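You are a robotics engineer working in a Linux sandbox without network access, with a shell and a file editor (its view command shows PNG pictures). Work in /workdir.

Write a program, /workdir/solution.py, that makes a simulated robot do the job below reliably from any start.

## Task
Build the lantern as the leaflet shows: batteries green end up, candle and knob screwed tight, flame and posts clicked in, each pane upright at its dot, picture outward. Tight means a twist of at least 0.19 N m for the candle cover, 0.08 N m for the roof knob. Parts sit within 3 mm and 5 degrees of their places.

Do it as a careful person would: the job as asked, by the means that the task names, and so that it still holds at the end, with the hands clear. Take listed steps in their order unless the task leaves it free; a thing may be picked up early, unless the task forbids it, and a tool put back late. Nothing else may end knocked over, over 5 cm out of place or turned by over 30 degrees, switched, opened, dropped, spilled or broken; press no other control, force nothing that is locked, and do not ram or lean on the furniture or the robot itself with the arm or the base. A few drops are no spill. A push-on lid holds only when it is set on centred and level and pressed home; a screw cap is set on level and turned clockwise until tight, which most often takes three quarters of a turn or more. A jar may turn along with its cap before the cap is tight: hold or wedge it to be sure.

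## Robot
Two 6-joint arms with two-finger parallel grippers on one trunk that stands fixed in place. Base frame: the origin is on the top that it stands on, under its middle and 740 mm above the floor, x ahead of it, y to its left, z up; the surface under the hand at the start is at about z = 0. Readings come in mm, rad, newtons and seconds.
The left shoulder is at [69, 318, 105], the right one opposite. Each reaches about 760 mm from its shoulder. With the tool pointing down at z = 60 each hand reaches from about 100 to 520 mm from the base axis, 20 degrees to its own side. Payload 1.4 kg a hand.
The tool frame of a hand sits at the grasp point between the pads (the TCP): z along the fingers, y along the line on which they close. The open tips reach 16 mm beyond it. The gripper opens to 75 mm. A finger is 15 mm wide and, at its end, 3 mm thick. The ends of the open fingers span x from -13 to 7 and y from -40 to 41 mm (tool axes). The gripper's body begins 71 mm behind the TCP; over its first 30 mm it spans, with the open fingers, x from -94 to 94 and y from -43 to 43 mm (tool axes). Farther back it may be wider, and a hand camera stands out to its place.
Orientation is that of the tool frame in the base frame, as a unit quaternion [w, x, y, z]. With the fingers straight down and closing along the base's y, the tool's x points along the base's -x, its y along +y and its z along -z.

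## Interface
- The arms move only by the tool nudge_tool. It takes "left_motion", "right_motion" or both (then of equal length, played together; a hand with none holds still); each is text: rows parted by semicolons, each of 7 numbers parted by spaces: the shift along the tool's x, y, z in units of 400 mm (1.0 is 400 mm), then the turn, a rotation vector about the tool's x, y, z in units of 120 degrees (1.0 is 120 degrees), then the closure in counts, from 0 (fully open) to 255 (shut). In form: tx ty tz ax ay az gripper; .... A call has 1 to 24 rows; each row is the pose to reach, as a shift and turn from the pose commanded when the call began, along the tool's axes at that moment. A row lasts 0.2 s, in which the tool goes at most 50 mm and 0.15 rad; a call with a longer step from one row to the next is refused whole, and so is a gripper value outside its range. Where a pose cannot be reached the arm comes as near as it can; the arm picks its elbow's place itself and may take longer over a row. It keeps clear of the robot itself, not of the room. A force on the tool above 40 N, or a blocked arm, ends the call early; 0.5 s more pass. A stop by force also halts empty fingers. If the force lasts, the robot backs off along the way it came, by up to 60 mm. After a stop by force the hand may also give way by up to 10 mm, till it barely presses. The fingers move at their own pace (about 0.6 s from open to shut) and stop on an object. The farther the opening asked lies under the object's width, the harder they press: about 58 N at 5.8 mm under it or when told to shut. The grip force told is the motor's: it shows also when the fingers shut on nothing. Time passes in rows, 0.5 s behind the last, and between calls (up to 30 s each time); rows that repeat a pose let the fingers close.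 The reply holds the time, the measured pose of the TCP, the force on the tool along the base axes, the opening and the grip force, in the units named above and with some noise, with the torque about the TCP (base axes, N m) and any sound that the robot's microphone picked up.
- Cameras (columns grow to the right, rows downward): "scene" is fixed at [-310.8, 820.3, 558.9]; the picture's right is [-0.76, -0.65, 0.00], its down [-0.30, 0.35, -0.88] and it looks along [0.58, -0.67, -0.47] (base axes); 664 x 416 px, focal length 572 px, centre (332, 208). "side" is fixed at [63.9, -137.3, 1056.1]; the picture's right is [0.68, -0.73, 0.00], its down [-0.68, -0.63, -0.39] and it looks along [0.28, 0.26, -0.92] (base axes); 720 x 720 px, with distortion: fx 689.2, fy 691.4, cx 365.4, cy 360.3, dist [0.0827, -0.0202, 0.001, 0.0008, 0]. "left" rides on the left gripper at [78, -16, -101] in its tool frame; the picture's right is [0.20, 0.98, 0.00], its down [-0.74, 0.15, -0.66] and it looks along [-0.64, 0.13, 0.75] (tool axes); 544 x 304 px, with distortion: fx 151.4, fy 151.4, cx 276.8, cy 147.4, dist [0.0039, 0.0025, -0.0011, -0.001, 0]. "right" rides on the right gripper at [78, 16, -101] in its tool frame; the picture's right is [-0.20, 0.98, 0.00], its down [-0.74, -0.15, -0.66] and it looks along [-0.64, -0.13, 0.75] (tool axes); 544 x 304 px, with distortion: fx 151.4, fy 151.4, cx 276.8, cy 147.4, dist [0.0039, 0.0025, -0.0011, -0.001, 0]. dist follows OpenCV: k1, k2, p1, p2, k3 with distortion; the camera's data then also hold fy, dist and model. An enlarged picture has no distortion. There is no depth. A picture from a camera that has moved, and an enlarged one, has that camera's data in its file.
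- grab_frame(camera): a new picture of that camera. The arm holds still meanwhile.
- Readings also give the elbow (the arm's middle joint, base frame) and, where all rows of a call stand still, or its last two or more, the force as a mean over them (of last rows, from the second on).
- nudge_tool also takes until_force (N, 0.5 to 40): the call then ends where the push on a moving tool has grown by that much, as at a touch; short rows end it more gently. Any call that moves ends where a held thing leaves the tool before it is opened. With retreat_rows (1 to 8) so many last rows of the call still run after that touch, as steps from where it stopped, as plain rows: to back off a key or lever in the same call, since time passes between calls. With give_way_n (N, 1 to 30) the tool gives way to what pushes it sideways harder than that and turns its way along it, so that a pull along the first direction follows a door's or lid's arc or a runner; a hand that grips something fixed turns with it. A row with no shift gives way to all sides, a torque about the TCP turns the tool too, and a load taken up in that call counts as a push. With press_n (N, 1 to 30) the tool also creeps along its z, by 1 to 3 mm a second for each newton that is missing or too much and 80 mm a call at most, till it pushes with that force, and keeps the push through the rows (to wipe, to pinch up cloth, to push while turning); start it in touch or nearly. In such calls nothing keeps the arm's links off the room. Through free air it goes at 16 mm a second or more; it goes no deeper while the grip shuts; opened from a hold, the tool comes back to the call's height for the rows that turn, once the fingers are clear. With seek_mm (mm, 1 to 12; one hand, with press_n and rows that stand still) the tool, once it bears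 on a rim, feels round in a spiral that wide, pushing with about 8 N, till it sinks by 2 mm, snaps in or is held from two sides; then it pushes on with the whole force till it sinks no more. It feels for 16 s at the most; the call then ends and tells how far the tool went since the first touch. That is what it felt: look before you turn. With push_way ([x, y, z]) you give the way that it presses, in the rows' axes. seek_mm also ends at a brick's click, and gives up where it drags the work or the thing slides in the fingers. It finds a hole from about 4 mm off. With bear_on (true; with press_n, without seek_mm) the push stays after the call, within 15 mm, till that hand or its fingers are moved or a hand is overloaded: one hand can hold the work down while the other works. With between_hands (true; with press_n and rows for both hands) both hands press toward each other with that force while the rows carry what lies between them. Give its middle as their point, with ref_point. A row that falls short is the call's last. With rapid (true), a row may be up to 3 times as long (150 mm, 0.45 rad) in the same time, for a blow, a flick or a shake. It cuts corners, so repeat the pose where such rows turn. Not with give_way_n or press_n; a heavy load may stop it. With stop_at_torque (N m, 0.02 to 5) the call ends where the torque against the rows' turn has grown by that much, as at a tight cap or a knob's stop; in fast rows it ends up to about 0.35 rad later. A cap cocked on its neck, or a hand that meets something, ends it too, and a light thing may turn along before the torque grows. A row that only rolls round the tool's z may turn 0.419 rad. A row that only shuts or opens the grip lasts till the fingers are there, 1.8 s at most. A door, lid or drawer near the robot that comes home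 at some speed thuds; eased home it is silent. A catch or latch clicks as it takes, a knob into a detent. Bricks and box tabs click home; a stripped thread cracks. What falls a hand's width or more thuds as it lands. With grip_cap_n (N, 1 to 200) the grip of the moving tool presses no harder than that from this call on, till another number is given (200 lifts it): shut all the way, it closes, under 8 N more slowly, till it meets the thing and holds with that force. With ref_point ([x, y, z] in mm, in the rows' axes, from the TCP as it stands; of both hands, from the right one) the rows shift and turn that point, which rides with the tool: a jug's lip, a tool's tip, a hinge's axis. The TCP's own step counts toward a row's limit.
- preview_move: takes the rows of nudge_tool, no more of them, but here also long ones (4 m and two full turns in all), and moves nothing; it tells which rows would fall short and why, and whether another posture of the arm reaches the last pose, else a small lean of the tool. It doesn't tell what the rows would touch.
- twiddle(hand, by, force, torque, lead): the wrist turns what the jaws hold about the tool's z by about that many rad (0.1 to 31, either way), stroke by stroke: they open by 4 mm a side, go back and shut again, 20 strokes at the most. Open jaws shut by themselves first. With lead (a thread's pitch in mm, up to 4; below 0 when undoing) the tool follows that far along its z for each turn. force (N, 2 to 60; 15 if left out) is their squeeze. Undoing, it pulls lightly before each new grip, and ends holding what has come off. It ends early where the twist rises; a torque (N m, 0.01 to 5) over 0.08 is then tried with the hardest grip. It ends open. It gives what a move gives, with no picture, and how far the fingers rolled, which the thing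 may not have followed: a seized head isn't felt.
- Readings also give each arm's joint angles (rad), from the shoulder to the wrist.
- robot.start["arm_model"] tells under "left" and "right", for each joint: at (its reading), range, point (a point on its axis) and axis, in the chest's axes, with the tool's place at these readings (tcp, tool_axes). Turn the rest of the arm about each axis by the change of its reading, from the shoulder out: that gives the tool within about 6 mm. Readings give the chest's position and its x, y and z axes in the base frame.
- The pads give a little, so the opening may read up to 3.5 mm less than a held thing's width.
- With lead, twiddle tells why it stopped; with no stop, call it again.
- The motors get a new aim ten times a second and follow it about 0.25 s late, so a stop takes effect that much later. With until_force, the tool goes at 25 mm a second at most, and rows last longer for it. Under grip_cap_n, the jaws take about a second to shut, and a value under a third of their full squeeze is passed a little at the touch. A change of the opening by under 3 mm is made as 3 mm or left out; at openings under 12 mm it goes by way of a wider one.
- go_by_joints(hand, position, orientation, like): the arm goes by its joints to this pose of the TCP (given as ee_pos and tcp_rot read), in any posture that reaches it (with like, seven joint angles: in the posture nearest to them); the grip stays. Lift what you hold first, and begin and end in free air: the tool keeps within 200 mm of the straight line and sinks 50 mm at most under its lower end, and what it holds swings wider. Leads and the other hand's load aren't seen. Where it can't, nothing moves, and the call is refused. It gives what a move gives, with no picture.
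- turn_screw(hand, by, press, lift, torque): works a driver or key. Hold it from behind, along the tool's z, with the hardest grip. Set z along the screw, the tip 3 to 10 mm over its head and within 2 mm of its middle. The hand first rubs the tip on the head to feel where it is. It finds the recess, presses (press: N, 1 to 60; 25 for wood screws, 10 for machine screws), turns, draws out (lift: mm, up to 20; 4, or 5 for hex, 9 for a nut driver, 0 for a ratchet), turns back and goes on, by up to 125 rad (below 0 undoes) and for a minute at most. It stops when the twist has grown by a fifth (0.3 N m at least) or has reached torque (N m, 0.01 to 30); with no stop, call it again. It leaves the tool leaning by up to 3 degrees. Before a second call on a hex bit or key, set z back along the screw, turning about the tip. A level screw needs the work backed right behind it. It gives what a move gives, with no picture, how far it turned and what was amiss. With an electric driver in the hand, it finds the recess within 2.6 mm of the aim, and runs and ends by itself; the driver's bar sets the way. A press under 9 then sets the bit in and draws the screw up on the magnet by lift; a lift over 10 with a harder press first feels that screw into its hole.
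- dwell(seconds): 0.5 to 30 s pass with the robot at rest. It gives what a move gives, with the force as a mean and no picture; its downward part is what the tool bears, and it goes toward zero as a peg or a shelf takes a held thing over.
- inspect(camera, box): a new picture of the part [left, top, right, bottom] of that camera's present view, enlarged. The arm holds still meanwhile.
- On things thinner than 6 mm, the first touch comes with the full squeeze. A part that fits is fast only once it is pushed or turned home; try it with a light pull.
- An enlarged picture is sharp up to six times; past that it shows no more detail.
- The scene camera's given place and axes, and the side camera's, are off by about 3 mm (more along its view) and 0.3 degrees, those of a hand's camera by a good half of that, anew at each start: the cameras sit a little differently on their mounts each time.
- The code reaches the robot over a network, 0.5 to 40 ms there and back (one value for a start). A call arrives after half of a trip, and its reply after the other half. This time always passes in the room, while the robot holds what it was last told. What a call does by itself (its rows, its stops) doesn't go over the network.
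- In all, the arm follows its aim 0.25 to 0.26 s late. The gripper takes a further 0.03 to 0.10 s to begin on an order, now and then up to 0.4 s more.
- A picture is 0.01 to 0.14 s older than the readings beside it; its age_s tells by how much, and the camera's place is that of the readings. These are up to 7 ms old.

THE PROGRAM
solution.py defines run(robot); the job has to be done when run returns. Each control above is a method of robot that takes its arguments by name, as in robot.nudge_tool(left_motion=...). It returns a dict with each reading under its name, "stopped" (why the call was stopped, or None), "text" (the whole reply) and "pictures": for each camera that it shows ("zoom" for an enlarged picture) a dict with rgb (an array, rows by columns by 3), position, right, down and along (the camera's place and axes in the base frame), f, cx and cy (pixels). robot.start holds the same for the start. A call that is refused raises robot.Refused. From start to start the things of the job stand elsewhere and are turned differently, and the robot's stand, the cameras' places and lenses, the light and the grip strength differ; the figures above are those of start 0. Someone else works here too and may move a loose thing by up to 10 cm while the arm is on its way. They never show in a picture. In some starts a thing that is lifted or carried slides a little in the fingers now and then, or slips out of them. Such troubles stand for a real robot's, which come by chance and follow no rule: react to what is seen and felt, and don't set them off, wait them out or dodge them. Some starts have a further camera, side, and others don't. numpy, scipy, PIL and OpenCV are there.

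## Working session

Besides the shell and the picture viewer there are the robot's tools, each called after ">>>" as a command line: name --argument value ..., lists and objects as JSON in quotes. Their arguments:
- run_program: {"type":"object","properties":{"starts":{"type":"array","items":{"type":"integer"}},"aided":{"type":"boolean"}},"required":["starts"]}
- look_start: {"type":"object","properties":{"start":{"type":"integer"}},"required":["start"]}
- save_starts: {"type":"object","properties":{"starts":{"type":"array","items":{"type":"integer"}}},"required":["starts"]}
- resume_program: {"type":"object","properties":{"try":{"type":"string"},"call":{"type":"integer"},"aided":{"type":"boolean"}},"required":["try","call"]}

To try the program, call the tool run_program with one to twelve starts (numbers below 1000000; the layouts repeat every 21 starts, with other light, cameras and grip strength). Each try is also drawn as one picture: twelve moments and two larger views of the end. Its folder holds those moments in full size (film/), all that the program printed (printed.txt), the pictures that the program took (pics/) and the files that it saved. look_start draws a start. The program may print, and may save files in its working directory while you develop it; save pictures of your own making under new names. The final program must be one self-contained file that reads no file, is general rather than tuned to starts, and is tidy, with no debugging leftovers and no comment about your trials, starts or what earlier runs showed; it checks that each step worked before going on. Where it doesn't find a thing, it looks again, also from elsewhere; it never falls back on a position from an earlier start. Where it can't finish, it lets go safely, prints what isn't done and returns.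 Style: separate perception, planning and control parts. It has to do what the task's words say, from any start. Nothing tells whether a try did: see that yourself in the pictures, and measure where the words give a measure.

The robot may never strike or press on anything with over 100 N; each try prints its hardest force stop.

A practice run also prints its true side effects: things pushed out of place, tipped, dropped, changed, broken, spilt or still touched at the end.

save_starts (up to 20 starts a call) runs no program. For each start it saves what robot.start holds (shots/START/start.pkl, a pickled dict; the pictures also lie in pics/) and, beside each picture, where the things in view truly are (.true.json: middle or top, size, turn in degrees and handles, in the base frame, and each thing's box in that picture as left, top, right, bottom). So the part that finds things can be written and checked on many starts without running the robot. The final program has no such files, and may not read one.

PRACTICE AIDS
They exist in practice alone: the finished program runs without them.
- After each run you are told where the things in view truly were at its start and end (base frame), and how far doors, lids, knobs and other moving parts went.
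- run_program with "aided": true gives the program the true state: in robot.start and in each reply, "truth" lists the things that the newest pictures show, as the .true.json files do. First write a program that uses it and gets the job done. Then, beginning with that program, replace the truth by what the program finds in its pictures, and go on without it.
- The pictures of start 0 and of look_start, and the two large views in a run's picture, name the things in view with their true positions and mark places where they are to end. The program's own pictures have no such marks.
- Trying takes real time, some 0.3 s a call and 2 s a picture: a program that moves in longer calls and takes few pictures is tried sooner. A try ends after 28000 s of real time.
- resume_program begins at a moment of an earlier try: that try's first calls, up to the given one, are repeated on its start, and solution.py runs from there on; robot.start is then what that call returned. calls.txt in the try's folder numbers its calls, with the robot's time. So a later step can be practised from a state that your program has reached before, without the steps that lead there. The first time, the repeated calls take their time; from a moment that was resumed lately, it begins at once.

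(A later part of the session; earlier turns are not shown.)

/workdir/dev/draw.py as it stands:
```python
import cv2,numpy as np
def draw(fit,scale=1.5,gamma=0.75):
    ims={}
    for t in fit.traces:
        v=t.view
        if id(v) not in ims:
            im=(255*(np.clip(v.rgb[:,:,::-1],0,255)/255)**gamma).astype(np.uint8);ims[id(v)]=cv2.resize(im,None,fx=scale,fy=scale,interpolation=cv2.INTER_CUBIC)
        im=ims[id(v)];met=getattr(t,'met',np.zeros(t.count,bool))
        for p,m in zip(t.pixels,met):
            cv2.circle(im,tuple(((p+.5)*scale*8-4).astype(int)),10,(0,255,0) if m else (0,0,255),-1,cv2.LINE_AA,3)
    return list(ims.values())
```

```bash
cd /workdir && cat src/h_find.py
```

```text
# ============================================================================
# Perception: finding things
# ============================================================================

def lying(kind, roll=0.0):
    """A kind on its side, with its middle over the origin."""
    T = turn_y(math.pi / 2) @ turn_z(roll) @ shift(0, 0, -kind.middle[2])
    return shift(0, 0, -apply(T, kind.points)[:, 2].min()) @ T


def on_axis(*heights):
    return np.outer(heights, UP)


class Quarry:
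    """How to look for a kind: how many there are, the material that some of its points show, the pitch
    of the search, how it may rest at first and after a fall, and the parts (kind, pose) that it holds."""

    def __init__(self, count, material, keys, pitch, rests=(shift(),), falls=(), load=(), lean=0.002, rise=0.15):
        self.count, self.material, self.keys, self.pitch = count, MATERIAL_INDEX[material], keys, pitch
        self.rests, self.falls, self.load, self.lean, self.rise = list(rests), list(falls), list(load), lean, rise


PANE_SLOTS = {"green": (60, -40), "blue": (-60, 40), "pink": (-60, -40), "yellow": (60, 40)}
QUARRIES = {
    BASE: Quarry(1, "brown", ring(55, BASE_TOP, count=8), 6),
    ROOF: Quarry(1, "slate", ring(38, 28, count=6), 6),
    FRAME: Quarry(1, "brown", ring(55, 8, count=8), 6, [shift(z=18)], [shift()]),
    COVER: Quarry(1, "wax", on_axis(31, 50), 5, falls=[lying(COVER)]),
    PANE_RACK: Quarry(1, "wood", ring(45, 14, count=8), 9, load=[(PANES[c], shift(x, y, 5)) for c, (x, y) in PANE_SLOTS.items()]),
    POST_RACK: Quarry(1, "wood", ring(22, 19, count=6), 5, load=[(POST, shift(x, 0, 19)) for x in (-78, -26, 26, 78)]),
    BATTERY: Quarry(3, "lime", on_axis(44), 2.5, falls=[lying(BATTERY), shift(z=5)]),
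    FLAME: Quarry(1, "orange", on_axis(17), 2.5, [lying(FLAME), shift(z=8)], lean=0.03, rise=3),
    KNOB: Quarry(1, "red", on_axis(18), 3, [shift(z=6), lying(KNOB)], rise=8),
    BAR: Quarry(0, "wood", ring(15, 17, count=4), 7),
    POST: Quarry(0, "brown", on_axis(25, 50, 75, 100), 3.5, [shift(z=19)], [lying(POST), shift(z=12)], lean=0.04),
}
LANDMARKS = (BASE, ROOF, FRAME, COVER, PANE_RACK, POST_RACK)
LEDGES = (BASE, COVER, BAR, PANE_RACK, POST_RACK)
TABLE_RANGE = ((20, 550), (-660, 660))
TABLE_SPOTS = box_corners(range(60, 540, 30), range(-630, 631, 30), (10,))
LEAFLET_SPOTS = box_corners(range(470, 690, 6), range(-450, 450, 6), (0,))
LEAFLET_REST = turn_z(-math.pi / 2) @ turn_x(-0.425)


class Colours:
    """For each material, how much each pixel of a picture is like it."""

    def __init__(self, view):
        self.view, self.tones = view, view.tones(cv2.GaussianBlur(view.rgb, (0, 0), 1.0))
        self.maps, self.sighted = {}, []

    def at(self, material, points):
        """The likeness at points in the camera's frame; NaN out of view."""
        if material not in self.maps:
            self.maps[material] = np.pad(likeness(self.tones, material, 2.5), 1, constant_values=np.nan)
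        view, depth = self.view, np.maximum(points[..., 2], 1e-3)
        u, v = (np.clip(points[..., k] / depth * view.focal[k] + view.centre[k] + 1.5, 0, size + 1).astype(np.int32)
                for k, size in enumerate((view.width, view.height)))
        return self.maps[material][v, u]


def probes(parts, eye, step):
    """Pairs of points just inside and outside the outlines of parts (kind, pose), and the materials inside."""
    rows = []
    for kind, T in parts:
        E = kind.shape.edges(apply(inverse(T), eye))
        E = E[E[:, 10] == 0]
        rows.append(np.column_stack([apply(T, E[:, :3]), E[:, 3:6] @ T[:3, :3].T, E[:, 6:9] @ T[:3, :3].T, E[:, 9]]))
    E = np.vstack(rows)
    E = E[::1 + len(E) // 120]
    sight = unit(E[:, :3] - eye)
    out = unit(np.cross(E[:, 3:6], sight))
    out *= -np.sign((out * E[:, 6:9]).sum(1))[:, None] * step
    bodies = [(shift(*-eye) @ T, kind.shape.solids, -0.35) for kind, T in parts]
    rim = ~hidden(E[:, :3] + out - eye + (300 if len(parts) == 1 else 0) * sight, bodies)
    return E[rim, :3] - out[rim], E[rim, :3] + out[rim], E[rim, 9].astype(int)


def hunches(colours, eye, parts, spots, pitch, span):
    """For each spot on the table: how well the outlines of parts fit there at best, and at which yaw."""
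    reach = max(np.linalg.norm(apply(T, kind.points)[:, :2], axis=1).max() for kind, T in parts)
    yaws = np.linspace(0, span, int(span * reach / pitch / 1.5) + 1, endpoint=False)
    scores = np.zeros((len(spots), len(yaws)))
    cells = np.unique(np.round(unit(spots - eye[:3, 3]) * 3), axis=0, return_inverse=True)[1].ravel()
    for cell in range(cells.max() + 1):
        some = np.flatnonzero(cells == cell)
        middle = spots[some].mean(0)
        origins = apply(inverse(eye), spots[some]).astype(np.float32)[:, None]
        step = max(0.7 * pitch, 2 * norm(middle - eye[:3, 3]) / colours.view.focal[0])
        for k, yaw in enumerate(yaws):
            inner, outer, materials = probes([(kind, turn_z(yaw) @ T) for kind, T in parts], eye[:3, 3] - middle, step)
            for material in np.unique(materials):
                a, b = (colours.at(material, origins + (side[materials == material] @ eye[:3, :3]).astype(np.float32))
                        for side in (inner, outer))
                scores[some, k] += np.nan_to_num((a - b) / (a + b + 0.25), nan=0.1).clip(-0.1, 0.55).sum(1) / len(materials) / 0.55
    return scores.max(1), yaws[scores.argmax(1)]


class Finder:
    """Searches undistorted pictures for things, enters them in the belief and keeps count of their sightings."""

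    def __init__(self, belief, eyes):
        self.belief, self.eyes = belief, eyes
        self.paper, self.covered = np.zeros(len(LEAFLET_SPOTS)), np.zeros(len(TABLE_SPOTS))
        self.settled = False

    # ---- what is known

    def loose(self, kind=None):
        """The things that stand on the table by themselves, the surest first."""
        things = [t for t in self.belief.things if t.parent is None and t.kind in QUARRIES and kind in (None, t.kind) and not t.lost]
        return sorted(things, key=lambda t: -self.merit(t))

    def merit(self, thing):
        return sum(np.clip(quality - 0.42, -0.15, 0.5) * min(count / 30, 1) for _, quality, count in thing.sightings)

    def sure(self, thing):
        """Whether a thing has shown well from different sides."""
        eyes = np.array([eye for eye, quality, _ in thing.sightings if quality > 0.56]).reshape(-1, 3)
        rays = unit(eyes - apply(self.belief.frame(thing), thing.kind.middle))
        return len(rays) > 1 and (rays @ rays.T).min() < 0.96 and self.merit(thing) > 0.55

    def missing(self):
        return [kind for kind, quarry in QUARRIES.items() if sum(self.sure(t) for t in self.loose(kind)) < quarry.count]

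    def overlaps(self, thing, share=0.3):
        """Whether a better known thing takes up the same room."""
        points = apply(self.belief.frame(thing), 0.7 * thing.kind.points + 0.3 * thing.kind.middle)
        for other in self.belief.things:
            root, alike = root_of(other), other.kind is thing.kind
            if root is thing or root.lost or root.parent is not None:
                continue
            if self.merit(root) >= self.merit(thing) if alike else root.kind in LANDMARKS and self.sure(root):
                local = apply(inverse(self.belief.frame(other)), points)
                depth = np.min([solid.distance(local) for solid in other.kind.shape.solids], axis=0)
                if (depth < (9 if alike else -1)).mean() > share:
                    return True
        return False

    # ---- sighting known things

    def fit(self, colours, things):
        """Fits things, with all that they carry. Gives the fit, its gain, and for each thing its quality and its count of edges."""
        parts = [t for t in self.belief.things if root_of(t) in things]
        fit, K = self.eyes.fit(colours.view, parts)
        counts = np.array([[count * (root_of(t) is thing) for t, count in zip(parts, fit.counts)] for thing in things])
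        plausible = fit.x @ fit.x < 24 + 5 * len(parts)
        return fit, K, plausible * (counts @ fit.quality) / np.maximum(counts.sum(1), 14), counts.sum(1)

    def note(self, colours, thing, quality, count):
        thing.sightings.append((self.eyes.eye(colours.view.camera)[:3, 3], quality, count))
        trace("sight", thing.kind.name, round(quality, 2), count, self.belief.frame(thing)[:3, 3])
        if quality >= 0.5:
            for part in self.belief.family(thing):
                colours.sighted.append(part)
                if quality > 0.6 and root_of(part).kind is not BASE or len(self.belief.family(thing)) == 1:
                    self.orient(colours, part)

    def sight(self, colours, thing, least):
        """Fits one thing to a picture and notes how well it showed. Tells whether that was this well."""
        fit, K, (quality,), (count,) = self.fit(colours, [thing])
        if count < 14 * len(fit.counts) or quality < least and not thing.sightings:
            return False
        if quality >= least:
            beyond_doubt = thing.kind in LANDMARKS and quality > 0.72 and count > 60 and fit.x @ fit.x < 12 + 4 * len(fit.counts)
            self.eyes.accept(fit, K, None if beyond_doubt else self.belief.family(thing))
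        self.note(colours, thing, quality, count)
        return quality >= least

    def in_view(self, colours, thing):
        parts = self.belief.family(thing)
        points = np.vstack([apply(self.belief.frame(t), t.kind.points[::3]) for t in parts])
        local = apply(inverse(self.eyes.eye(colours.view.camera)), points)
        return (colours.view.inside(colours.view.project(local)) & self.eyes.sees(colours.view.camera, points, parts)).mean() > 0.25

    def take_bearings(self, colours):
        """Corrects the camera's pose by the known landmarks that agree with each other; gives these."""
        things = [t for t in self.loose() if t.kind in LANDMARKS and self.merit(t) > 0.2 and self.in_view(colours, t)]
        while things:
            fit, K, quality, counts = self.fit(colours, things)
            trace("bearings", "", [t.kind.name for t in things], quality * 100, counts, round(float(fit.x @ fit.x), 1))
            if quality.min() > 0.52 and np.dot(quality - 0.45, counts) > 18:
                self.eyes.accept(fit, K)
                for sighting in zip(things, quality, counts):
                    self.note(colours, *sighting)
                break
            del things[quality.argmin()]
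        return things

    def tones_at(self, colours, thing, points):
        """The tones at those of a thing's points that a picture shows."""
        camera, points = colours.view.camera, apply(self.belief.frame(thing), points)
        pixels = colours.view.project(apply(inverse(self.eyes.eye(camera)), points[self.eyes.sees(camera, points, [thing])]))
        return sample(colours.tones, pixels[colours.view.inside(pixels)])

    def orient(self, colours, thing):
        """Turns a thing where its outline cannot tell.

        The base goes by its dots, the frame by its stand, a pane by its picture and a fallen cover by its mouth.
        """
        camera, kind, T = colours.view.camera, thing.kind, self.belief.frame(thing)
        back = inverse(self.eyes.eye(camera))
        _, face, end = unit(inverse(back @ T)[:3, 3] - kind.middle)
        if kind is BASE:
            dots = apply(T, [(x * DOT_REACH, y * DOT_REACH, BASE_TOP) for x, y in SIDES.values()])
            for k, colour in enumerate(SIDES):
                thing.votes += np.roll(np.nan_to_num(colours.at(MATERIAL_INDEX[colour], apply(back, dots))), -k)
        elif kind is FRAME:
            for k in (0, 1):
                ledges = apply(T @ turn_z(k * math.pi / 2), box_corners(range(-24, 25, 12), (-70, 70), (-14,)))
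                thing.votes[k] += np.nansum(colours.at(MATERIAL_INDEX["wood"], apply(back, ledges[self.eyes.sees(camera, ledges)])))
        elif kind in PANES.values():
            hues = self.tones_at(colours, thing, box_corners(range(-30, 31, 5), (math.copysign(1.5, face),), range(24, 90, 5)))[:, 1:]
            if abs(face) > 0.3 and len(hues) > 150:
                variety = np.mean(np.linalg.norm(hues - np.median(hues, axis=0), axis=1) > 0.3)
                trace("face", kind.name, round(face, 2), round(variety, 2))
                thing.votes[0 if (variety > 0.2) == (face < 0) else 2] += abs(face)
        elif kind is COVER and tilt_of(T) > 0.7:
            shades = self.tones_at(colours, thing, np.vstack([ring(r, kind.high[2] * (end > 0)) for r in (8, 15, 22)]))[:, 0]
            if abs(end) > 0.3 and len(shades) > 30:
                trace("mouth", kind.name, round(end, 2), round(shades.std(), 2))
                thing.votes[0 if (shades.std() > 0.08) == (end < 0) else 2] += abs(end)
        k = int(thing.votes.argmax())
        self.belief.turn(thing, about(kind.middle, turn_x(k * math.pi / 2)) if kind is COVER else turn_z(k * math.pi / 2))
        thing.votes = np.roll(thing.votes, -k)

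    # ---- searching

    def explained(self, colours, kind, keys):
        """Which sets of key points show something of the same colour that has been sighted in this picture."""
        back = inverse(self.eyes.eye(colours.view.camera))
        bodies = [(back @ self.belief.frame(t), t.kind.shape.solids, 2.0) for t in colours.sighted
                  if t in self.belief.things and QUARRIES[kind].material in t.kind.shape.samples[:, 18:]]
        return hidden(3 * apply(back, keys.reshape(-1, 3)), bodies).reshape(keys.shape[:2]).mean(1) > 0.6

    def candidates(self, colours, kind, load, grounds):
        """The likeliest poses of a kind with its load, the best first. A ground is an outline (x and y ranges) and a way to rest there."""
        quarry, eye = QUARRIES[kind], self.eyes.eye(colours.view.camera)
        found = []
        for outline, rest in grounds:
            spots = box_corners(*(np.arange(low, high, quarry.pitch) for low, high in outline), (0,))
            level, keys = abs(rest[2, 2]) > 0.999, apply(rest, quarry.keys)
            count = 1 if level else int(2 * np.abs(keys[:, 0]).max() / quarry.pitch) + 1
            ways = np.array([apply(turn_z(k * 2 * math.pi / count), keys) for k in range(count)])
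            like = np.array([colours.at(quarry.material, apply(inverse(eye), spots[:, None] + way)) for way in ways])
            like = np.nan_to_num(like, nan=0.1).mean(2)
            likely = np.argsort(-like.max(0))[:min(3000, (like.max(0) > 0.12).sum())]
            likely = likely[~self.explained(colours, kind, spots[likely, None] + ways[like.argmax(0)[likely]])]
            if len(likely):
                folds = 1 if not level or any(k in PANES.values() for k, _ in load) else 4 if kind is BASE else kind.folds or np.inf
                parts = [(k, rest @ T) for k, T in [(kind, shift())] + load]
                scores, yaws = hunches(colours, eye, parts, spots[likely], quarry.pitch, 2 * math.pi / folds)
                found += [(score, standing(*spot, yaw) @ rest) for score, spot, yaw in zip(scores, spots[likely], yaws) if score > 0.3]
        best = []
        for score, T in sorted(found, key=lambda pair: -pair[0]):
            if all(norm(T[:3, 3] - other[:3, 3]) > max(4 * quarry.pitch, 0.4 * kind.radius) for other in best):
                best.append(T)
                trace("hunch", kind.name, round(score, 2), T[:3, 3])
                if len(best) > quarry.count + 1:
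                    break
        return best

    def try_at(self, colours, thing, T):
        """Puts a thing where a camera seems to show it, as unsure as that camera's pose is. Tells whether it fits there."""
        belief, quarry, middle = self.belief, QUARRIES[thing.kind], apply(T, thing.kind.middle)
        camera = belief.cameras[colours.view.camera]
        if self.explained(colours, thing.kind, apply(T, quarry.keys)[None])[0]:
            return False
        belief.put(thing, T, spreads(300, quarry.rise, quarry.lean, 1), axes=shift(*middle))
        ray = along(middle - belief.frame(camera)[:3, 3], middle)
        belief.pin(thing, camera, ray, vec(0.7 * quarry.pitch, 0.7 * quarry.pitch, *[np.inf] * 4))
        reach = np.linalg.norm((apply(T, thing.kind.points) - middle)[:, :2], axis=1).max()
        belief.pin(thing, camera, shift(*middle), vec(*[np.inf] * 5, min(quarry.pitch / reach, 0.25)))
        return not self.overlaps(thing) and self.sight(colours, thing, 0.58)

    def discover(self, colours, kind):
        """Enters the things of a kind that a picture shows."""
        belief, quarry = self.belief, QUARRIES[kind]
        for T in self.candidates(colours, kind, quarry.load, [(TABLE_RANGE, rest) for rest in quarry.rests]):
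            thing = belief.add(kind, T, spreads())
            for part, local in quarry.load:
                lean = vec(0.6, 0.6, 0.3, 0.02, 0.02, 0.02) if part is POST else vec(0.6, 0.6, 0.3, 0.05, 0.003, 0.008)
                belief.add(part, T @ local, lean, thing, T @ local).votes[0] = 0.7
            if not self.try_at(colours, thing, T):
                belief.drop(thing)

    def tops(self, thing):
        """Where a lost thing may rest: the table and, for a slim thing, the tops of flat ones. Gives heights and outlines."""
        yield 0.0, [(low - 80, high + 80) for low, high in TABLE_RANGE]
        for other in self.belief.things:
            if thing.kind.radius < 15 and other.kind in LEDGES and root_of(other).parent is None and not root_of(other).lost:
                corners = apply(self.belief.frame(other), other.kind.shape.solids[0].corners)
                yield corners[:, 2].max() + 1, list(zip(corners.min(0), corners.max(0)))[:2]

    def relocate(self, colours, thing, reach):
        """Searches a picture for a lost thing, this far round its last place."""
        belief, quarry, last = self.belief, QUARRIES[thing.kind], self.belief.frame(thing)
        load, grounds = [(t.kind, inverse(last) @ belief.frame(t)) for t in belief.family(thing)[1:]], []
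        for height, extent in self.tops(thing):
            outline = [(max(c - reach, low), min(c + reach, high)) for c, (low, high) in zip(last[:2, 3], extent)]
            if all(low < high for low, high in outline):
                grounds += [(outline, shift(z=height) @ rest) for rest in quarry.rests + quarry.falls]
        for T in self.candidates(colours, thing.kind, load, grounds):
            for k in range(4 if thing.kind is BASE else 1):
                before = belief.snapshot()
                thing.sightings, thing.votes = [], np.zeros(4)
                if self.try_at(colours, thing, T @ turn_z(k * math.pi / 2)):
                    thing.lost = False
                    return
                belief.restore(before)

    def take_grey(self, view):
        """Learns the colour that the table top has for a camera."""
        points = box_corners(range(60, 540, 10), range(-400, 500, 10), (0,))
        pixels = view.project(apply(inverse(self.eyes.eye(view.camera)), points[self.eyes.sees(view.camera, points)]))
        lens = self.eyes.lenses[view.camera]
        lens.table = np.vstack([lens.table, sample(view.rgb, pixels[view.inside(pixels)])])
        if len(lens.table) > 30:
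            view.grey = lens.grey = np.log(np.median(lens.table, axis=0) + 8)

    def scan(self, view, reach=0.0):
        """Takes in one picture: sights what is known, gives up what does not show, and searches for what is wanted."""
        if not self.settled:
            self.take_grey(view)
        colours, eye = Colours(view), self.eyes.eye(view.camera)
        done = self.take_bearings(colours)
        for group in (LANDMARKS, [kind for kind in QUARRIES if kind not in LANDMARKS]):
            for thing in self.loose():
                if thing.kind in group and thing not in done and self.in_view(colours, thing):
                    unreal = not self.sight(colours, thing, 0.5) and self.merit(thing) < 0.08
                    if self.settled:
                        thing.lost = unreal and thing.kind is not BAR
                    elif unreal or self.overlaps(thing):
                        self.belief.drop(thing)
            for kind in group:
                if not self.settled and (kind in self.missing() or kind is BAR):
                    self.discover(colours, kind)
        for thing in self.belief.things:
            if thing.lost and reach:
                self.relocate(colours, thing, reach)
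        if not self.settled:
            self.paper += hunches(colours, eye, [(LEAFLET, LEAFLET_REST)], LEAFLET_SPOTS, 14, 0)[0]
        sharpness = np.minimum(450 / np.linalg.norm(TABLE_SPOTS - eye[:3, 3], axis=1), 1) ** 2
        self.covered += self.eyes.sees(view.camera, TABLE_SPOTS) * sharpness

    def rest(self, thing):
        """Takes in what a thing that has been found rests on."""
        belief, kind, T = self.belief, thing.kind, self.belief.frame(thing)
        middle, toppled = apply(T, kind.middle), tilt_of(T) > 0.7
        if kind is FRAME and T[2, 3] > 9:
            stands = [t for t in belief.things if t.kind is STAND] or [belief.add(STAND, shift(), spreads())]
            belief.put(stands[0], flattened(T), spreads(1, 0.1, 0.002, 0.01))
        elif toppled and not self.on_bar(thing):
            place = standing(*middle[:2], 0, math.atan2(T[1, 2], T[0, 2])) @ lying(kind)
            belief.put(thing, place, spreads(2, 0.4, 0.04, 0.06), axes=shift(*middle))
        elif kind is KNOB and not toppled and T[2, 3] < BASE_TOP - 2:
            belief.put(thing, standing(*T[:2, 3], BAR.high[2] * self.on_bar(thing)), spreads(2.5, 0.6, 0.004, 0.01))

    def on_bar(self, thing):
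        """Tells by its place and its height whether a thing rests on a bar; if not, bars are moved off its place."""
        belief, T = self.belief, self.belief.frame(thing)
        middle, low = apply(T, thing.kind.middle), apply(T, thing.kind.points)[:, 2].min()
        offsets = {bar: apply(inverse(belief.frame(bar)), middle)[:2] for bar in self.loose(BAR)}
        over = any((np.abs(offset) < BAR.high[:2]).all() for offset in offsets.values())
        doubt = belief.doubt(thing, None, middle)[2] + 1.5
        if (3 if over else -3) + (low ** 2 - (low - BAR.high[2]) ** 2) / (2 * doubt ** 2) > 0:
            return True
        for bar, offset in offsets.items():
            depth = BAR.high[:2] + thing.kind.radius + 1 - np.abs(offset)
            if depth.min() > 0:
                bar.local = bar.local @ shift(*-np.sign(offset) * depth * (depth == depth.min()))
        return False

    def settle(self):
        """Ends the survey: keeps the best of each kind, and sets up the obstacles round the kit."""
        belief = self.belief
        for kind, quarry in QUARRIES.items():
            for k, thing in enumerate(self.loose(kind)):
                if self.merit(thing) < 0.3 or self.overlaps(thing, 0.04) if kind is BAR else k >= quarry.count:
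                    belief.drop(thing)
        for thing in self.loose():
            self.rest(thing)
        ys = np.concatenate([apply(belief.frame(t), t.kind.corners)[:, 1] for t in self.loose() if t.kind is not BAR])
        low, high = ys.min(), ys.max()
        among = (LEAFLET_SPOTS[:, 1] > low) & (LEAFLET_SPOTS[:, 1] < high)
        sheet = apply(shift(*LEAFLET_SPOTS[np.argmax(self.paper * among)]) @ LEAFLET_REST, LEAFLET.corners * (1.04, 1, 1.02))
        belief.fixtures = FIXTURES + [Solid(np.vstack([sheet - (10, 0, 0), sheet * (0, 1, 1) + (720, 0, 0)]))]
        for (edge, way), (gap, top) in itertools.product(((low, -1), (high, 1)), ((45, 45), (140, 230))):
            belief.fixtures.append(Solid(box_corners((130, 720), (edge + way * gap, way * 1500), (0, top))))
        self.settled = True
```

```bash
cd /workdir && cat dev/around.py; for s in 213 225 239; do echo == $s; wc -l runs/062_start$s/calls.txt; grep -n -i "stop\|left the tool\|heard" runs/062_start$s/calls.txt | cut -c1-200 | tail -12; tail -3 runs/062_start$s/calls.txt | cut -c1-200; done
```

```text
import sys,glob,os,cv2,numpy as np
A=[]
for a in sys.argv[1:]:
    r,lo,hi=a.split(':');z=[f for _,f in sorted((int(os.path.basename(f).split('_')[0]),f) for f in glob.glob(f'/workdir/runs/{r}/pics/*_zoom.png'))]
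    c=[int(l.split()[0]) for l in open(f'/workdir/runs/{r}/calls.txt') if 'inspect' in l];print(r,len(z),len(c))
    for n,f in zip(c,z):
        if int(lo)<=n<=int(hi):
            i=cv2.resize(cv2.imread(f)[::-1,::-1].copy(),(400,224),interpolation=cv2.INTER_AREA);cv2.putText(i,f'{r[-3:]} c{n}',(4,18),0,0.6,(0,255,255),2);A.append(i)
A+=[A[0]*0]*(-len(A)%4);cv2.imwrite('/workdir/view/m.png',np.vstack([np.hstack(A[k:k+4]) for k in range(0,len(A),4)]));print(len(A))
== 213
904 runs/062_start213/calls.txt
902 903.2 s nudge_tool
903 906.6 s nudge_tool
904 907.3 s nudge_tool
== 225
1073 runs/062_start225/calls.txt
1071 954.2 s inspect
1072 956.4 s nudge_tool
1073 957.1 s nudge_tool
== 239
647 runs/062_start239/calls.txt
645 439.1 s nudge_tool
646 439.8 s go_by_joints
647 440.6 s nudge_tool
```

```bash
cd /workdir && awk '{print $1,$2,$4}' runs/062_start213/calls.txt | sed -n '690,904p' | awk '{ if ($3==p) {n++} else { if (p!="") printf "%s x%d(@%s,%s); ", p,n,s,t; p=$3; n=1; s=$1; t=$2 } } END {printf "%s x%d\n",p,n}' | sed 's/nudge_tool/N/g; s/inspect/I/g'; cat dev/whole.py | head -60
```

```text
N x4(@690,655.7); I x2(@694,659.5); N x2(@696,665.0); I x1(@698,666.7); N x1(@699,667.4); I x1(@700,667.4); N x1(@701,668.6); I x1(@702,668.6); N x1(@703,669.7); I x1(@704,669.8); N x2(@705,670.7); I x1(@707,672.2); N x1(@708,677.0); I x1(@709,677.0); N x1(@710,685.1); I x1(@711,685.1); N x1(@712,687.1); I x1(@713,687.1); N x1(@714,688.9); I x1(@715,688.9); N x1(@716,690.8); I x1(@717,690.8); N x1(@718,692.6); I x1(@719,692.6); N x3(@720,694.4); I x1(@723,696.7); N x3(@724,697.5); I x1(@727,700.1); N x1(@728,702.7); I x1(@729,702.7); N x1(@730,703.5); I x1(@731,703.5); N x1(@732,704.6); I x1(@733,704.6); N x1(@734,705.8); I x1(@735,705.8); N x5(@736,706.7); I x2(@741,715.0); N x2(@743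,720.5); I x1(@745,722.2); N x1(@746,722.9); I x1(@747,723.0); N x1(@748,724.1); I x1(@749,724.1); N x1(@750,725.2); I x1(@751,725.2); N x2(@752,726.2); I x1(@754,727.7); N x1(@755,731.9); I x1(@756,731.9); N x1(@757,739.8); I x1(@758,739.8); N x1(@759,741.8); I x1(@760,741.8); N x1(@761,743.6); I x1(@762,743.6); N x1(@763,745.4); I x1(@764,745.4); N x1(@765,747.6); I x1(@766,747.6); N x1(@767,749.9); I x1(@768,749.9); N x3(@769,751.5); I x1(@772,753.5); N x2(@773,755.3); I x1(@775,756.5); N x2(@776,758.9); I x1(@778,760.2); N x3(@779,761.0); I x1(@782,763.6); N x1(@783,765.3); I x1(@784,765.4); N x1(@785,766.1); I x1(@786,766.1); N x1(@787,767.2); I x1(@788,767.3); N x1(@789,768.4); I x1(@790,768.4); N x5(@791,769.3); I x2(@796,781.5); N x2(@798,783.8); I x2(@800,784.7); N x2(@802,787.0); I x2(@804,788.1); N x3(@806,789.9); I x2(@809,792.7); N x3(@811,800.6); I x1(@814,803.7); N x1(@815,804.5); I x1(@816,804.5); N x1(@817,805.6); I x1(@818,805.6); N x1(@819,806.8); I x1(@820,806.8); N x3(@821,807.7); I x1(@824,817.2); N x3(@825,818.0); I x1(@828,820.7); N x1(@829,824.9); I x1(@830,824.9); N x1(@831,825.6); I x1(@832,825.6); N x1(@833,826.8); I x1(@834,826.8); N x1(@835,827.9); I x1(@836,827.9); N x5(@837,828.9); I x2(@842,835.4); N x1(@844,840.0); I x1(@845,840.1); N x1(@846,840.8); I x1(@847,840.8); N x1(@848,842.0); I x1(@849,842.0); N x1(@850,843.1); I x1(@851,843.1); N x2(@852,844.1); I x1(@854,845.6); N x1(@855,848.6); I x1(@856,848.6); N x1(@857,852.3); I x1(@858,852.3); N x1(@859,853.5); I x2(@860,853.5); N x1(@862,854.6); I x2(@863,854.7); N x1(@865,856.7); I x2(@866,856.8); N x1(@868,858.8); I x2(@869,858.8); N x1(@871,860.7); I x2(@872,860.8); N x1(@874,862.6); I x2(@875,862.6); N x3(@877,864.8); I x2(@880,866.8); N x3(@882,867.9); I x2(@885,870.6); N x2(@887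,874.3); I x1(@889,877.5); N x1(@890,878.2); I x1(@891,878.2); N x1(@892,879.0); I x1(@893,879.0); N x1(@894,880.4); I x1(@895,880.4); N x9
import sys,traceback,time;sys.path.insert(0,'/workdir/dev')
import lib,harness
from harness import log
_complete=lib.Job.complete
def complete(self,seat):
    _complete(self,seat);log(f'=== t{harness.Wrap.sim:.0f} c{harness.Wrap.calls} real{time.time()-harness.T0:.0f} cpu{time.process_time():.0f} {self.doing}')
lib.Job.complete=complete
_mend=lib.Job.mend
def mend(self,trouble,seat):
    log(''.join(traceback.format_tb(trouble.__traceback__)).count('\n')*'' + ' < '.join(f'{f.name}:{f.lineno}' for f in traceback.extract_tb(trouble.__traceback__)[::-1]))
    try: harness.checkpoint((self.belief,seat),'trouble')
    except Exception as e: log('no checkpoint',e)
    _mend(self,trouble,seat)
lib.Job.mend=mend
def run(robot):
    robot=harness.Wrap(robot)
    try: lib.run(robot)
    except Exception:
        log(traceback.format_exc());raise
    log(f'=== END t{harness.Wrap.sim:.0f} c{harness.Wrap.calls} real{time.time()-harness.T0:.0f} cpu{time.process_time():.0f}')
```

View /workdir/runs/062_start213/film.png

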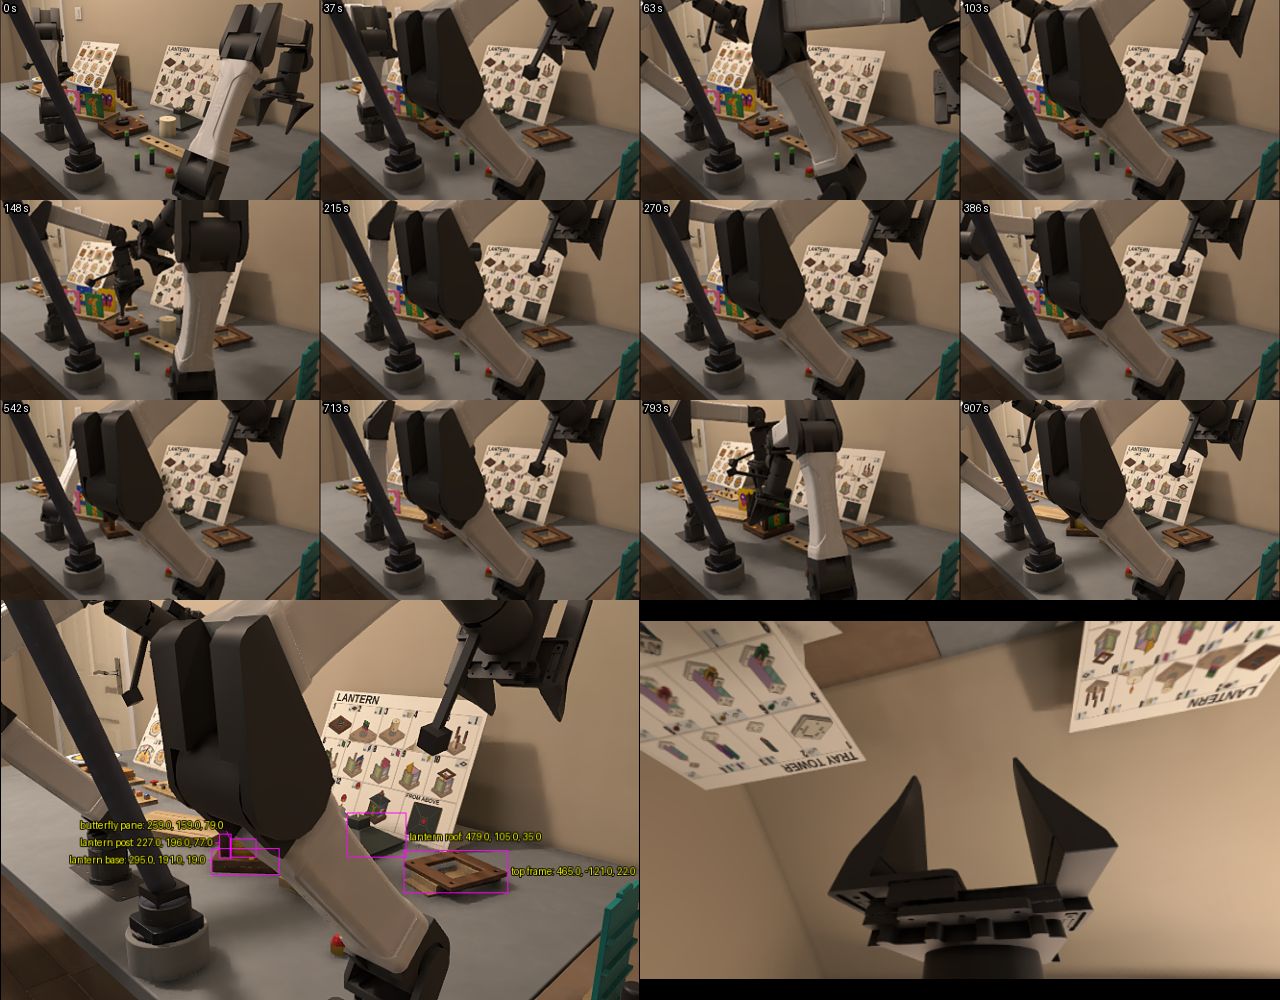

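```bash
cd /workdir && tail -22 runs/062_start213/calls.txt; cat dev/harness.py; cat dev/lib.py | head -30; cat dev/build.sh; cat dev/drop.py
```

```text
883 868.8 s nudge_tool
884 870.5 s nudge_tool
885 870.6 s inspect
886 870.6 s inspect
887 874.3 s nudge_tool
888 877.5 s nudge_tool
889 877.5 s inspect
890 878.2 s nudge_tool
891 878.2 s inspect
892 879.0 s nudge_tool
893 879.0 s inspect
894 880.4 s nudge_tool
895 880.4 s inspect
896 881.3 s nudge_tool
897 882.8 s nudge_tool
898 884.6 s nudge_tool
899 889.9 s nudge_tool
900 894.4 s nudge_tool
901 898.7 s nudge_tool
902 903.2 s nudge_tool
903 906.6 s nudge_tool
904 907.3 s nudge_tool
"""dev: logging wrappers, checkpoints"""
import os,pickle,time,sys,copy
import numpy as np,cv2
import lib
from draw import draw
np.set_printoptions(precision=2,suppress=True,linewidth=220)
LOG=open('log.txt','a');T0=time.time()
def log(*a):
    print(*a,file=LOG);LOG.flush()
class Wrap:
    calls=0;sim=0
    def __init__(s,r,n=0): s.r=r;s.start=r.start;s.Refused=r.Refused;Wrap.calls=n;s.truth=None
    def __getattr__(s,name):
        f=getattr(s.r,name)
        def g(**k):
            Wrap.calls+=1
            out=f(**k)
            if out.get('truth'): s.truth=out['truth']
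            if 'time_s' in out: Wrap.sim=out['time_s']
            if name not in('inspect','grab_frame'):
                h=k.get('hand') or ('left' if 'left_motion' in k else 'right');rows=k.get(h+'_motion','').count(';')+1
                txt=' | '.join(l for l in out['text'].split('\n') if l.strip() and not l.startswith(('stops so far','left_','right_','time_s','chest','left joints','right joints')))
                log(f"  c{Wrap.calls} t{Wrap.sim:.1f} {name} {h} rows{rows}",{a:b for a,b in k.items() if a not in('left_motion','right_motion','hand','position','orientation')} or '','pos',out[h+'_ee_pos'],'F',out[h+'_force'],'M',out[h+'_ft_torque'],'w',out[h+'_width'],out[h+'_grip_force'],'STOP '+out['stopped'] if out['stopped'] else '',txt[:400])
            return out
        return g
lib.trace=lambda *a:log('    ',*[np.array(x) if isinstance(x,tuple) else x for x in a])
KEEP=[];SAVE={'views':False,'pics':True}
_fit=lib.Eyes.fit;_study=lib.Eyes.study;N=[0];FITS=[]
def fit(self,view,things):
    f,K=_fit(self,view,things);FITS.append((f,list(things)));return f,K
def study(self,view,things,*a,**k):
    FITS.clear();out=_study(self,view,things,*a,**k)
    if FITS:
        N[0]+=1;f,th=FITS[-1];name=f'{Wrap.calls:04d}_{N[0]:03d}'
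        log(f'  v{name} {view.camera} f{view.focal[0]:.0f}',' '.join(f'{t.kind.name}:{s:.2f}' for t,s in out.items()),'n',FITS[0][0].counts,'chi %.1f'%(f.x@f.x))
        if SAVE['pics']:
            os.makedirs('dbg',exist_ok=True);ims=[draw(g,1.3)[0] for g in([FITS[0][0]])];cv2.imwrite(f'dbg/{name}.jpg',ims[0])
        if SAVE['views']:
            os.makedirs('views',exist_ok=True);f,th=FITS[0];v=copy.copy(view);v.rgb=v.rgb.astype(np.uint8)
            pickle.dump((v,[(t.kind.name,T,s,c,sc) for t,T,s,c,sc in zip(th,f.places(f.x),f.support,f.counts,f.screens(f.x))]),open(f'views/{name}.pkl','wb'))
    return out
lib.Eyes.fit=fit;lib.Eyes.study=study

# ---- checkpoints
import io
def _kinds():
    K={k.name:k for k in vars(lib).values() if isinstance(k,lib.Kind)};K.update({k.name:k for k in lib.PANES.values()})
    K.update({f'finger{s}':k for s,k in lib.FINGER_KINDS.items()});return K
class _P(pickle.Pickler):
    def persistent_id(s,o):
        if isinstance(o,lib.Kind): return next(n for n,k in s.K.items() if k is o)
        if isinstance(o,Wrap): return '#robot'
class _U(pickle.Unpickler):
    def persistent_load(s,n): return s.robot if n=='#robot' else s.K[n]
def checkpoint(state,label):
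    os.makedirs('cp',exist_ok=True)
    with open(f'cp/{Wrap.calls}.pkl','wb') as f:
        p=_P(f);p.K=_kinds();p.dump(state)
    log(f'=== CP {Wrap.calls} t{Wrap.sim:.0f} real{time.time()-T0:.0f} cpu{time.process_time():.0f} {label}')
def load(path,robot=None):
    u=_U(open(path,'rb'));u.K=_kinds();u.robot=robot;return u.load()
def resumed(robot):
    """state from dev/resume.txt ('run call') if this is a resumed try"""
    if robot.start.get('time_s',1)==0: return None
    run,call=open('/workdir/dev/resume.txt').read().split()[:2];Wrap.calls=int(call)
    log('RESUMED',run,call);return load(f'/workdir/runs/{run}/cp/{call}.pkl',robot)
_play=lib.Arms.play
def play(self,hand,aims,*a,**k):
    out=_play(self,hand,aims,*a,**k);F=lib.arm_foot(hand)
    LAG.append((hand,self.aim[hand]-self.belief.q[hand]));return out
LAG=[];lib.Arms.play=play
"""Builds the lantern kit with a two-armed robot.

Parts of this file: geometry, models of the parts and of the robot, perception,
planning, control, and the job itself.  Lengths are in mm and angles in rad;
a pose is a 4 x 4 matrix.
"""
import contextlib
import itertools
import math

import cv2
import numpy as np
from scipy.ndimage import distance_transform_edt
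from scipy.sparse.csgraph import dijkstra
from scipy.spatial import ConvexHull
from scipy.spatial.distance import cdist
from scipy.spatial.transform import Rotation

# ============================================================================
# Geometry
# ============================================================================

DEG = math.pi / 180
UP = np.array([0.0, 0.0, 1.0])


def vec(*values):
    return np.array(values, float)


#!/bin/bash
cd /workdir; cat src/*.py > dev/lib.py
import os,sys
exec(open('/workdir/dev/whole.py').read())
import numpy as np
PLANS=eval(open('/workdir/dev/drops.txt').read())
PLAN=list(PLANS.get(int(os.getcwd().split('start')[-1]),[]))
def due(thing,phase):
    for p in PLAN:
        if thing and p[0] in thing.kind.name and p[1]==phase:
            PLAN.remove(p);log('     TROUBLE FORCED DROP',p);return True
def drop(arms,hand):
    arms.set_opening(hand,min(arms.belief.opening[hand]+8,75));arms.set_opening(hand,0)
_take_up=lib.Worker.take_up
def take_up(self,thing,hand,grip):
    if due(thing,'low'):
        self.take_hold(thing,hand,grip);self.arms.line(hand,lib.shift(0,0,7)@self.belief.frame(hand));drop(self.arms,hand)
    _take_up(self,thing,hand,grip)
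    if due(thing,'lift'): drop(self.arms,hand)
lib.Worker.take_up=take_up
_follow=lib.Arms.follow
def follow(self,hand,path,*a,**k):
    if due(self.belief.held(hand),'carry'):
        _follow(self,hand,[(self.belief.posture(hand)+path[0])/2],*a,**k);drop(self,hand)
    _follow(self,hand,path,*a,**k)
lib.Arms.follow=follow
_aim=lib.Worker.aim
def aim(self,thing,seat,mouth):
    if due(thing,'seat'): drop(self.arms,thing.parent)
    return _aim(self,thing,seat,mouth)
lib.Worker.aim=aim
ONLY=[p for p in PLAN if isinstance(p,str)];PLAN=[p for p in PLAN if not isinstance(p,str)]
_steps=lib.leaflet_steps
def steps(base):
    for s in _steps(base):
        if not ONLY or any(o in s.name for o in ONLY): yield s
lib.leaflet_steps=steps
```

```bash
cd /workdir && python dev/around.py 062_start213:880:904
```

```text
062_start213 495 495
8
```

View /workdir/view/m.png

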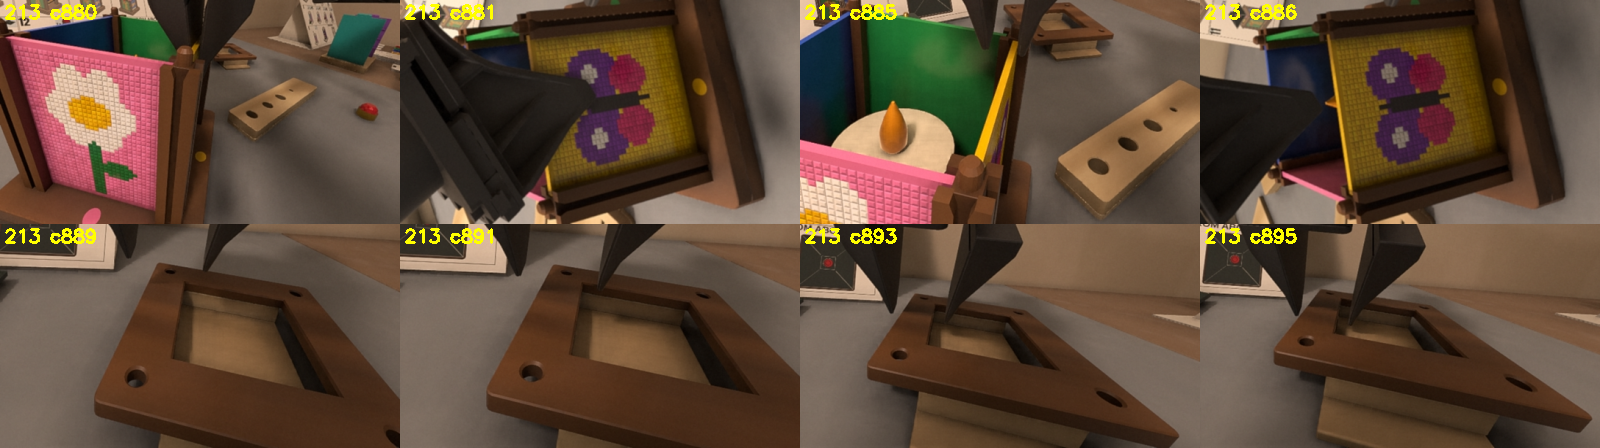

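```bash
cd /workdir && cp solution.py dev/final_062.py && cp -r src dev/src_ctx15 && cat dev/drops.txt; echo; echo "{213: [('top frame','low'),'frame']}" > dev/drops.txt && cp dev/drop.py solution.py; for s in 225 239; do awk '{print $1,$2,$4}' runs/062_start$s/calls.txt | tail -n 400 | awk '{ if ($3==p) {n++} else { if (p!="") printf "%s%d@%s ", p,n,s; p=$3; n=1; s=$1; t=$2 } } END {printf "%s x%d\n",p,n}' | sed 's/nudge_tool/N/g; s/inspect/I/g; s/go_by_joints/G/g'; done
```

```text
{
 160:['post','giraffe',('giraffe','seat')],
 162:['post','giraffe',('giraffe','seat')],
 164:['post','giraffe',('giraffe','seat'),('post','seat')],
 163:['post','giraffe',('giraffe','seat'),('post','seat')],
}
I1@674 N1@675 I2@676 N1@678 I2@679 N1@681 I2@682 N1@684 I2@685 N1@687 I2@688 N1@690 I2@691 N1@693 I2@694 N1@696 I2@697 N1@699 I2@700 N1@702 I2@703 N1@705 I2@706 N1@708 I2@709 N1@711 I2@712 N1@714 I2@715 N1@717 I2@718 N1@720 I2@721 N1@723 I2@724 N1@726 I2@727 N1@729 I2@730 N1@732 I2@733 N1@735 I2@736 N1@738 I2@739 N1@741 I2@742 N1@744 I2@745 N1@747 I2@748 N3@750 I1@753 N1@754 I1@755 N1@756 I2@757 N1@759 I2@760 N1@762 I2@763 N1@765 I2@766 N1@768 I2@769 N1@771 I2@772 N1@774 I2@775 N3@777 I1@780 N4@781 I1@785 N3@786 I1@789 N1@790 I1@791 N1@792 I1@793 N1@794 I2@795 N1@797 I2@798 N1@800 I2@801 N1@803 I2@804 N1@806 I2@807 N1@809 I2@810 N1@812 I2@813 N1@815 I2@816 N1@818 I2@819 N1@821 I2@822 N1@824 I2@825 N1@827 I2@828 N1@830 I2@831 N1@833 I2@834 N1@836 I2@837 N1@839 I2@840 N1@842 I2@843 N1@845 I2@846 N1@848 I2@849 N1@851 I2@852 N1@854 I2@855 N1@857 I2@858 N1@860 I2@861 N1@863 I2@864 N1@866 I2@867 N1@869 I2@870 N1@872 I2@873 N1@875 I2@876 N1@878 I2@879 N1@881 I2@882 N1@884 I2@885 N1@887 I2@888 N1@890 I2@891 N1@893 I2@894 N1@896 I2@897 N1@899 I2@900 N1@902 I2@903 N4@905 I1@909 N1@910 I1@911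 N1@912 I2@913 N1@915 I2@916 N1@918 I2@919 N1@921 I2@922 N1@924 I2@925 N1@927 I2@928 N1@930 I2@931 N1@933 I2@934 N1@936 I2@937 N1@939 I2@940 N4@942 I1@946 N4@947 I1@951 N3@952 I1@955 N1@956 I1@957 N1@958 I1@959 N1@960 I2@961 N1@963 I2@964 N1@966 I2@967 N1@969 I2@970 N3@972 I1@975 N1@976 I1@977 N1@978 I2@979 N1@981 I2@982 N1@984 I2@985 N1@987 I2@988 N1@990 I2@991 N1@993 I2@994 N1@996 I2@997 N1@999 I2@1000 N1@1002 I2@1003 N1@1005 I2@1006 N1@1008 I2@1009 N1@1011 I2@1012 N1@1014 I2@1015 N3@1017 I1@1020 N1@1021 I1@1022 N1@1023 I2@1024 N1@1026 I2@1027 N1@1029 I2@1030 N3@1032 I1@1035 N1@1036 I1@1037 N1@1038 I2@1039 N1@1041 I2@1042 N1@1044 I2@1045 N1@1047 I2@1048 N1@1050 I2@1051 N1@1053 I2@1054 N1@1056 I2@1057 N1@1059 I2@1060 N3@1062 I1@1065 N5@1066 I1@1071 N x2
I1@248 N2@249 I1@251 N1@252 I1@253 N1@254 I1@255 N1@256 I2@257 N1@259 I2@260 N2@262 I2@264 N1@266 I2@267 N2@269 I2@271 N4@273 I2@277 N4@279 I2@283 N1@285 I2@286 N4@288 I2@292 N3@294 I2@297 N1@299 I2@300 N1@302 I2@303 N1@305 I2@306 N1@308 I2@309 N4@311 I2@315 N3@317 I2@320 N1@322 I2@323 N1@325 I2@326 N1@328 I2@329 N1@331 I2@332 N1@334 I2@335 N3@337 I2@340 N2@342 I1@344 N1@345 I1@346 N1@347 I1@348 N1@349 I1@350 N5@351 I1@356 N1@357 I1@358 N3@359 I9@362 N2@371 I9@373 N1@382 I1@383 N1@384 I1@385 N1@386 I1@387 N1@388 I1@389 N5@390 I1@395 N3@396 I9@399 N1@408 I9@409 N2@418 I8@420 N2@428 I9@430 N1@439 I9@440 N2@449 I9@451 N2@460 I9@462 N3@471 I9@474 N2@483 I9@485 N2@494 I9@496 N2@505 I9@507 N2@516 I9@518 N2@527 I9@529 N2@538 I18@540 N1@558 I9@559 N2@568 I9@570 N2@579 I9@581 N2@590 I8@592 N2@600 I9@602 N2@611 I9@613 N3@622 I9@625 N2@634 I8@636 N2@644 G1@646 N x1
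```

>>> run_program --starts '[213]'

```text
start 213: the program crashed; ended at 98 s after 159 calls; force stops 0; side effects: lantern frame is still touched; picture: runs/063_start213/film.png
truly, at the start (base frame, mm): lantern base middle [276.0, 205.0, 19.0], turned 172.0 degrees; battery middle [125.0, -58.0, 25.0], turned 1.0 degrees; battery middle [201.0, 82.0, 25.0], turned 163.0 degrees; battery middle [175.0, -62.0, 25.0], turned -125.0 degrees; giraffe pane middle [257.0, 365.0, 60.0], turned -70.0 degrees; fish pane middle [296.0, 506.0, 60.0], turned -70.0 degrees; flower pane middle [221.0, 479.0, 60.0], turned -70.0 degrees; butterfly pane middle [337.0, 393.0, 60.0], turned -70.0 degrees; top frame middle [462.0, -121.0, 22.0], turned -109.0 degrees; lantern roof middle [479.0, 105.0, 35.0], turned -90.0 degrees; candle cover middle [358.0, 52.0, 31.0], turned -64.0 degrees; flame tip middle [415.0, 260.0, 6.0], turned -89.0 degrees; lantern post middle [502.0, 535.0, 71.0], turned -108.0 degrees; lantern post middle [486.0, 486.0, 71.0], turned -108.0 degrees; lantern post middle [470.0, 436.0, 71.0], turned -108.0 degrees; lantern post middle [454.0, 387.0, 71.0], turned -108.0 degrees
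truly, at the end (base frame, mm): lantern base middle [276.0, 205.0, 19.0], turned 172.0 degrees; battery middle [125.0, -58.0, 25.0], turned 1.0 degrees; battery middle [201.0, 82.0, 25.0], turned 163.0 degrees; battery middle [175.0, -62.0, 25.0], turned -125.0 degrees; giraffe pane middle [257.0, 365.0, 60.0], turned -70.0 degrees; fish pane middle [296.0, 506.0, 60.0], turned -70.0 degrees; flower pane middle [221.0, 479.0, 60.0], turned -70.0 degrees; butterfly pane middle [337.0, 393.0, 60.0], turned -70.0 degrees; top frame middle [279.0, 206.0, 161.0], turned -98.0 degrees; lantern roof middle [479.0, 105.0, 35.0], turned -90.0 degrees; candle cover middle [358.0, 52.0, 31.0], turned -64.0 degrees; flame tip middle [415.0, 260.0, 6.0], turned -89.0 degrees; lantern post middle [502.0, 535.0, 71.0], turned -108.0 degrees; lantern post middle [486.0, 486.0, 71.0], turned -108.0 degrees; lantern post middle [470.0, 436.0, 71.0], turned -108.0 degrees; lantern post middle [454.0, 387.0, 71.0], turned -108.0 degrees
Traceback (most recent call last):
  File "<string>", line 17, in run
  File "/workdir/dev/lib.py", line 3129, in run
    job.build()
    ~~~~~~~~~^^
  File "/workdir/dev/lib.py", line 2977, in build
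    self.complete(seat)
    ~~~~~~~~~~~~~^^^^^^
  File "<string>", line 6, in complete
  File "/workdir/dev/lib.py", line 3001, in complete
    self.advance(seat)
    ~~~~~~~~~~~~^^^^^^
  File "/workdir/dev/lib.py", line 3053, in advance
    return worker.insert(held, seat)
           ~~~~~~~~~~~~~^^^^^^^^^^^^
  File "/workdir/dev/lib.py", line 2656, in insert
    self.approach(thing, seat)
    ~~~~~~~~~~~~~^^^^^^^^^^^^^
  File "/workdir/dev/lib.py", line 2576, in approach
    shares = self.study_joint([hand], thing, seat)
  File "/workdir/dev/lib.py", line 2412, in study_joint
    return self.eyes.look(cameras, [thing] + seat.marks, points, 10)
           ~~~~~~~~~~~~~~^^^^^^^^^^^^^^^^^^^^^^^^^^^^^^^^^^^^^^^^^^^
  File "/workdir/dev/lib.py", line 1264, in look
    for thing, share in self.study(self.close_up(camera, points, margin), things).items():
                        ~~~~~~~~~~^^^^^^^^^^^^^^^^^^^^^^^^^^^^^^^^^^^^^^^^^^^^^^^
  File "/workdir/dev/harness.py", line 32, in study
    FITS.clear();out=_study(self,view,things,*a,**k)
                     ~~~~~~^^^^^^^^^^^^^^^^^^^^^^^^^
  File "/workdir/dev/lib.py", line 1184, in study
    fit, K = self.fit(view, things)
             ~~~~~~~~^^^^^^^^^^^^^^
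  File "/workdir/dev/harness.py", line 30, in fit
    f,K=_fit(self,view,things);FITS.append((f,list(things)));return f,K
        ~~~~^^^^^^^^^^^^^^^^^^
  File "/workdir/dev/lib.py", line 1240, in fit
    middles = [shift(*t.kind.middle) for t in things]
                      ^^^^^^
AttributeError: 'NoneType' object has no attribute 'kind'
```

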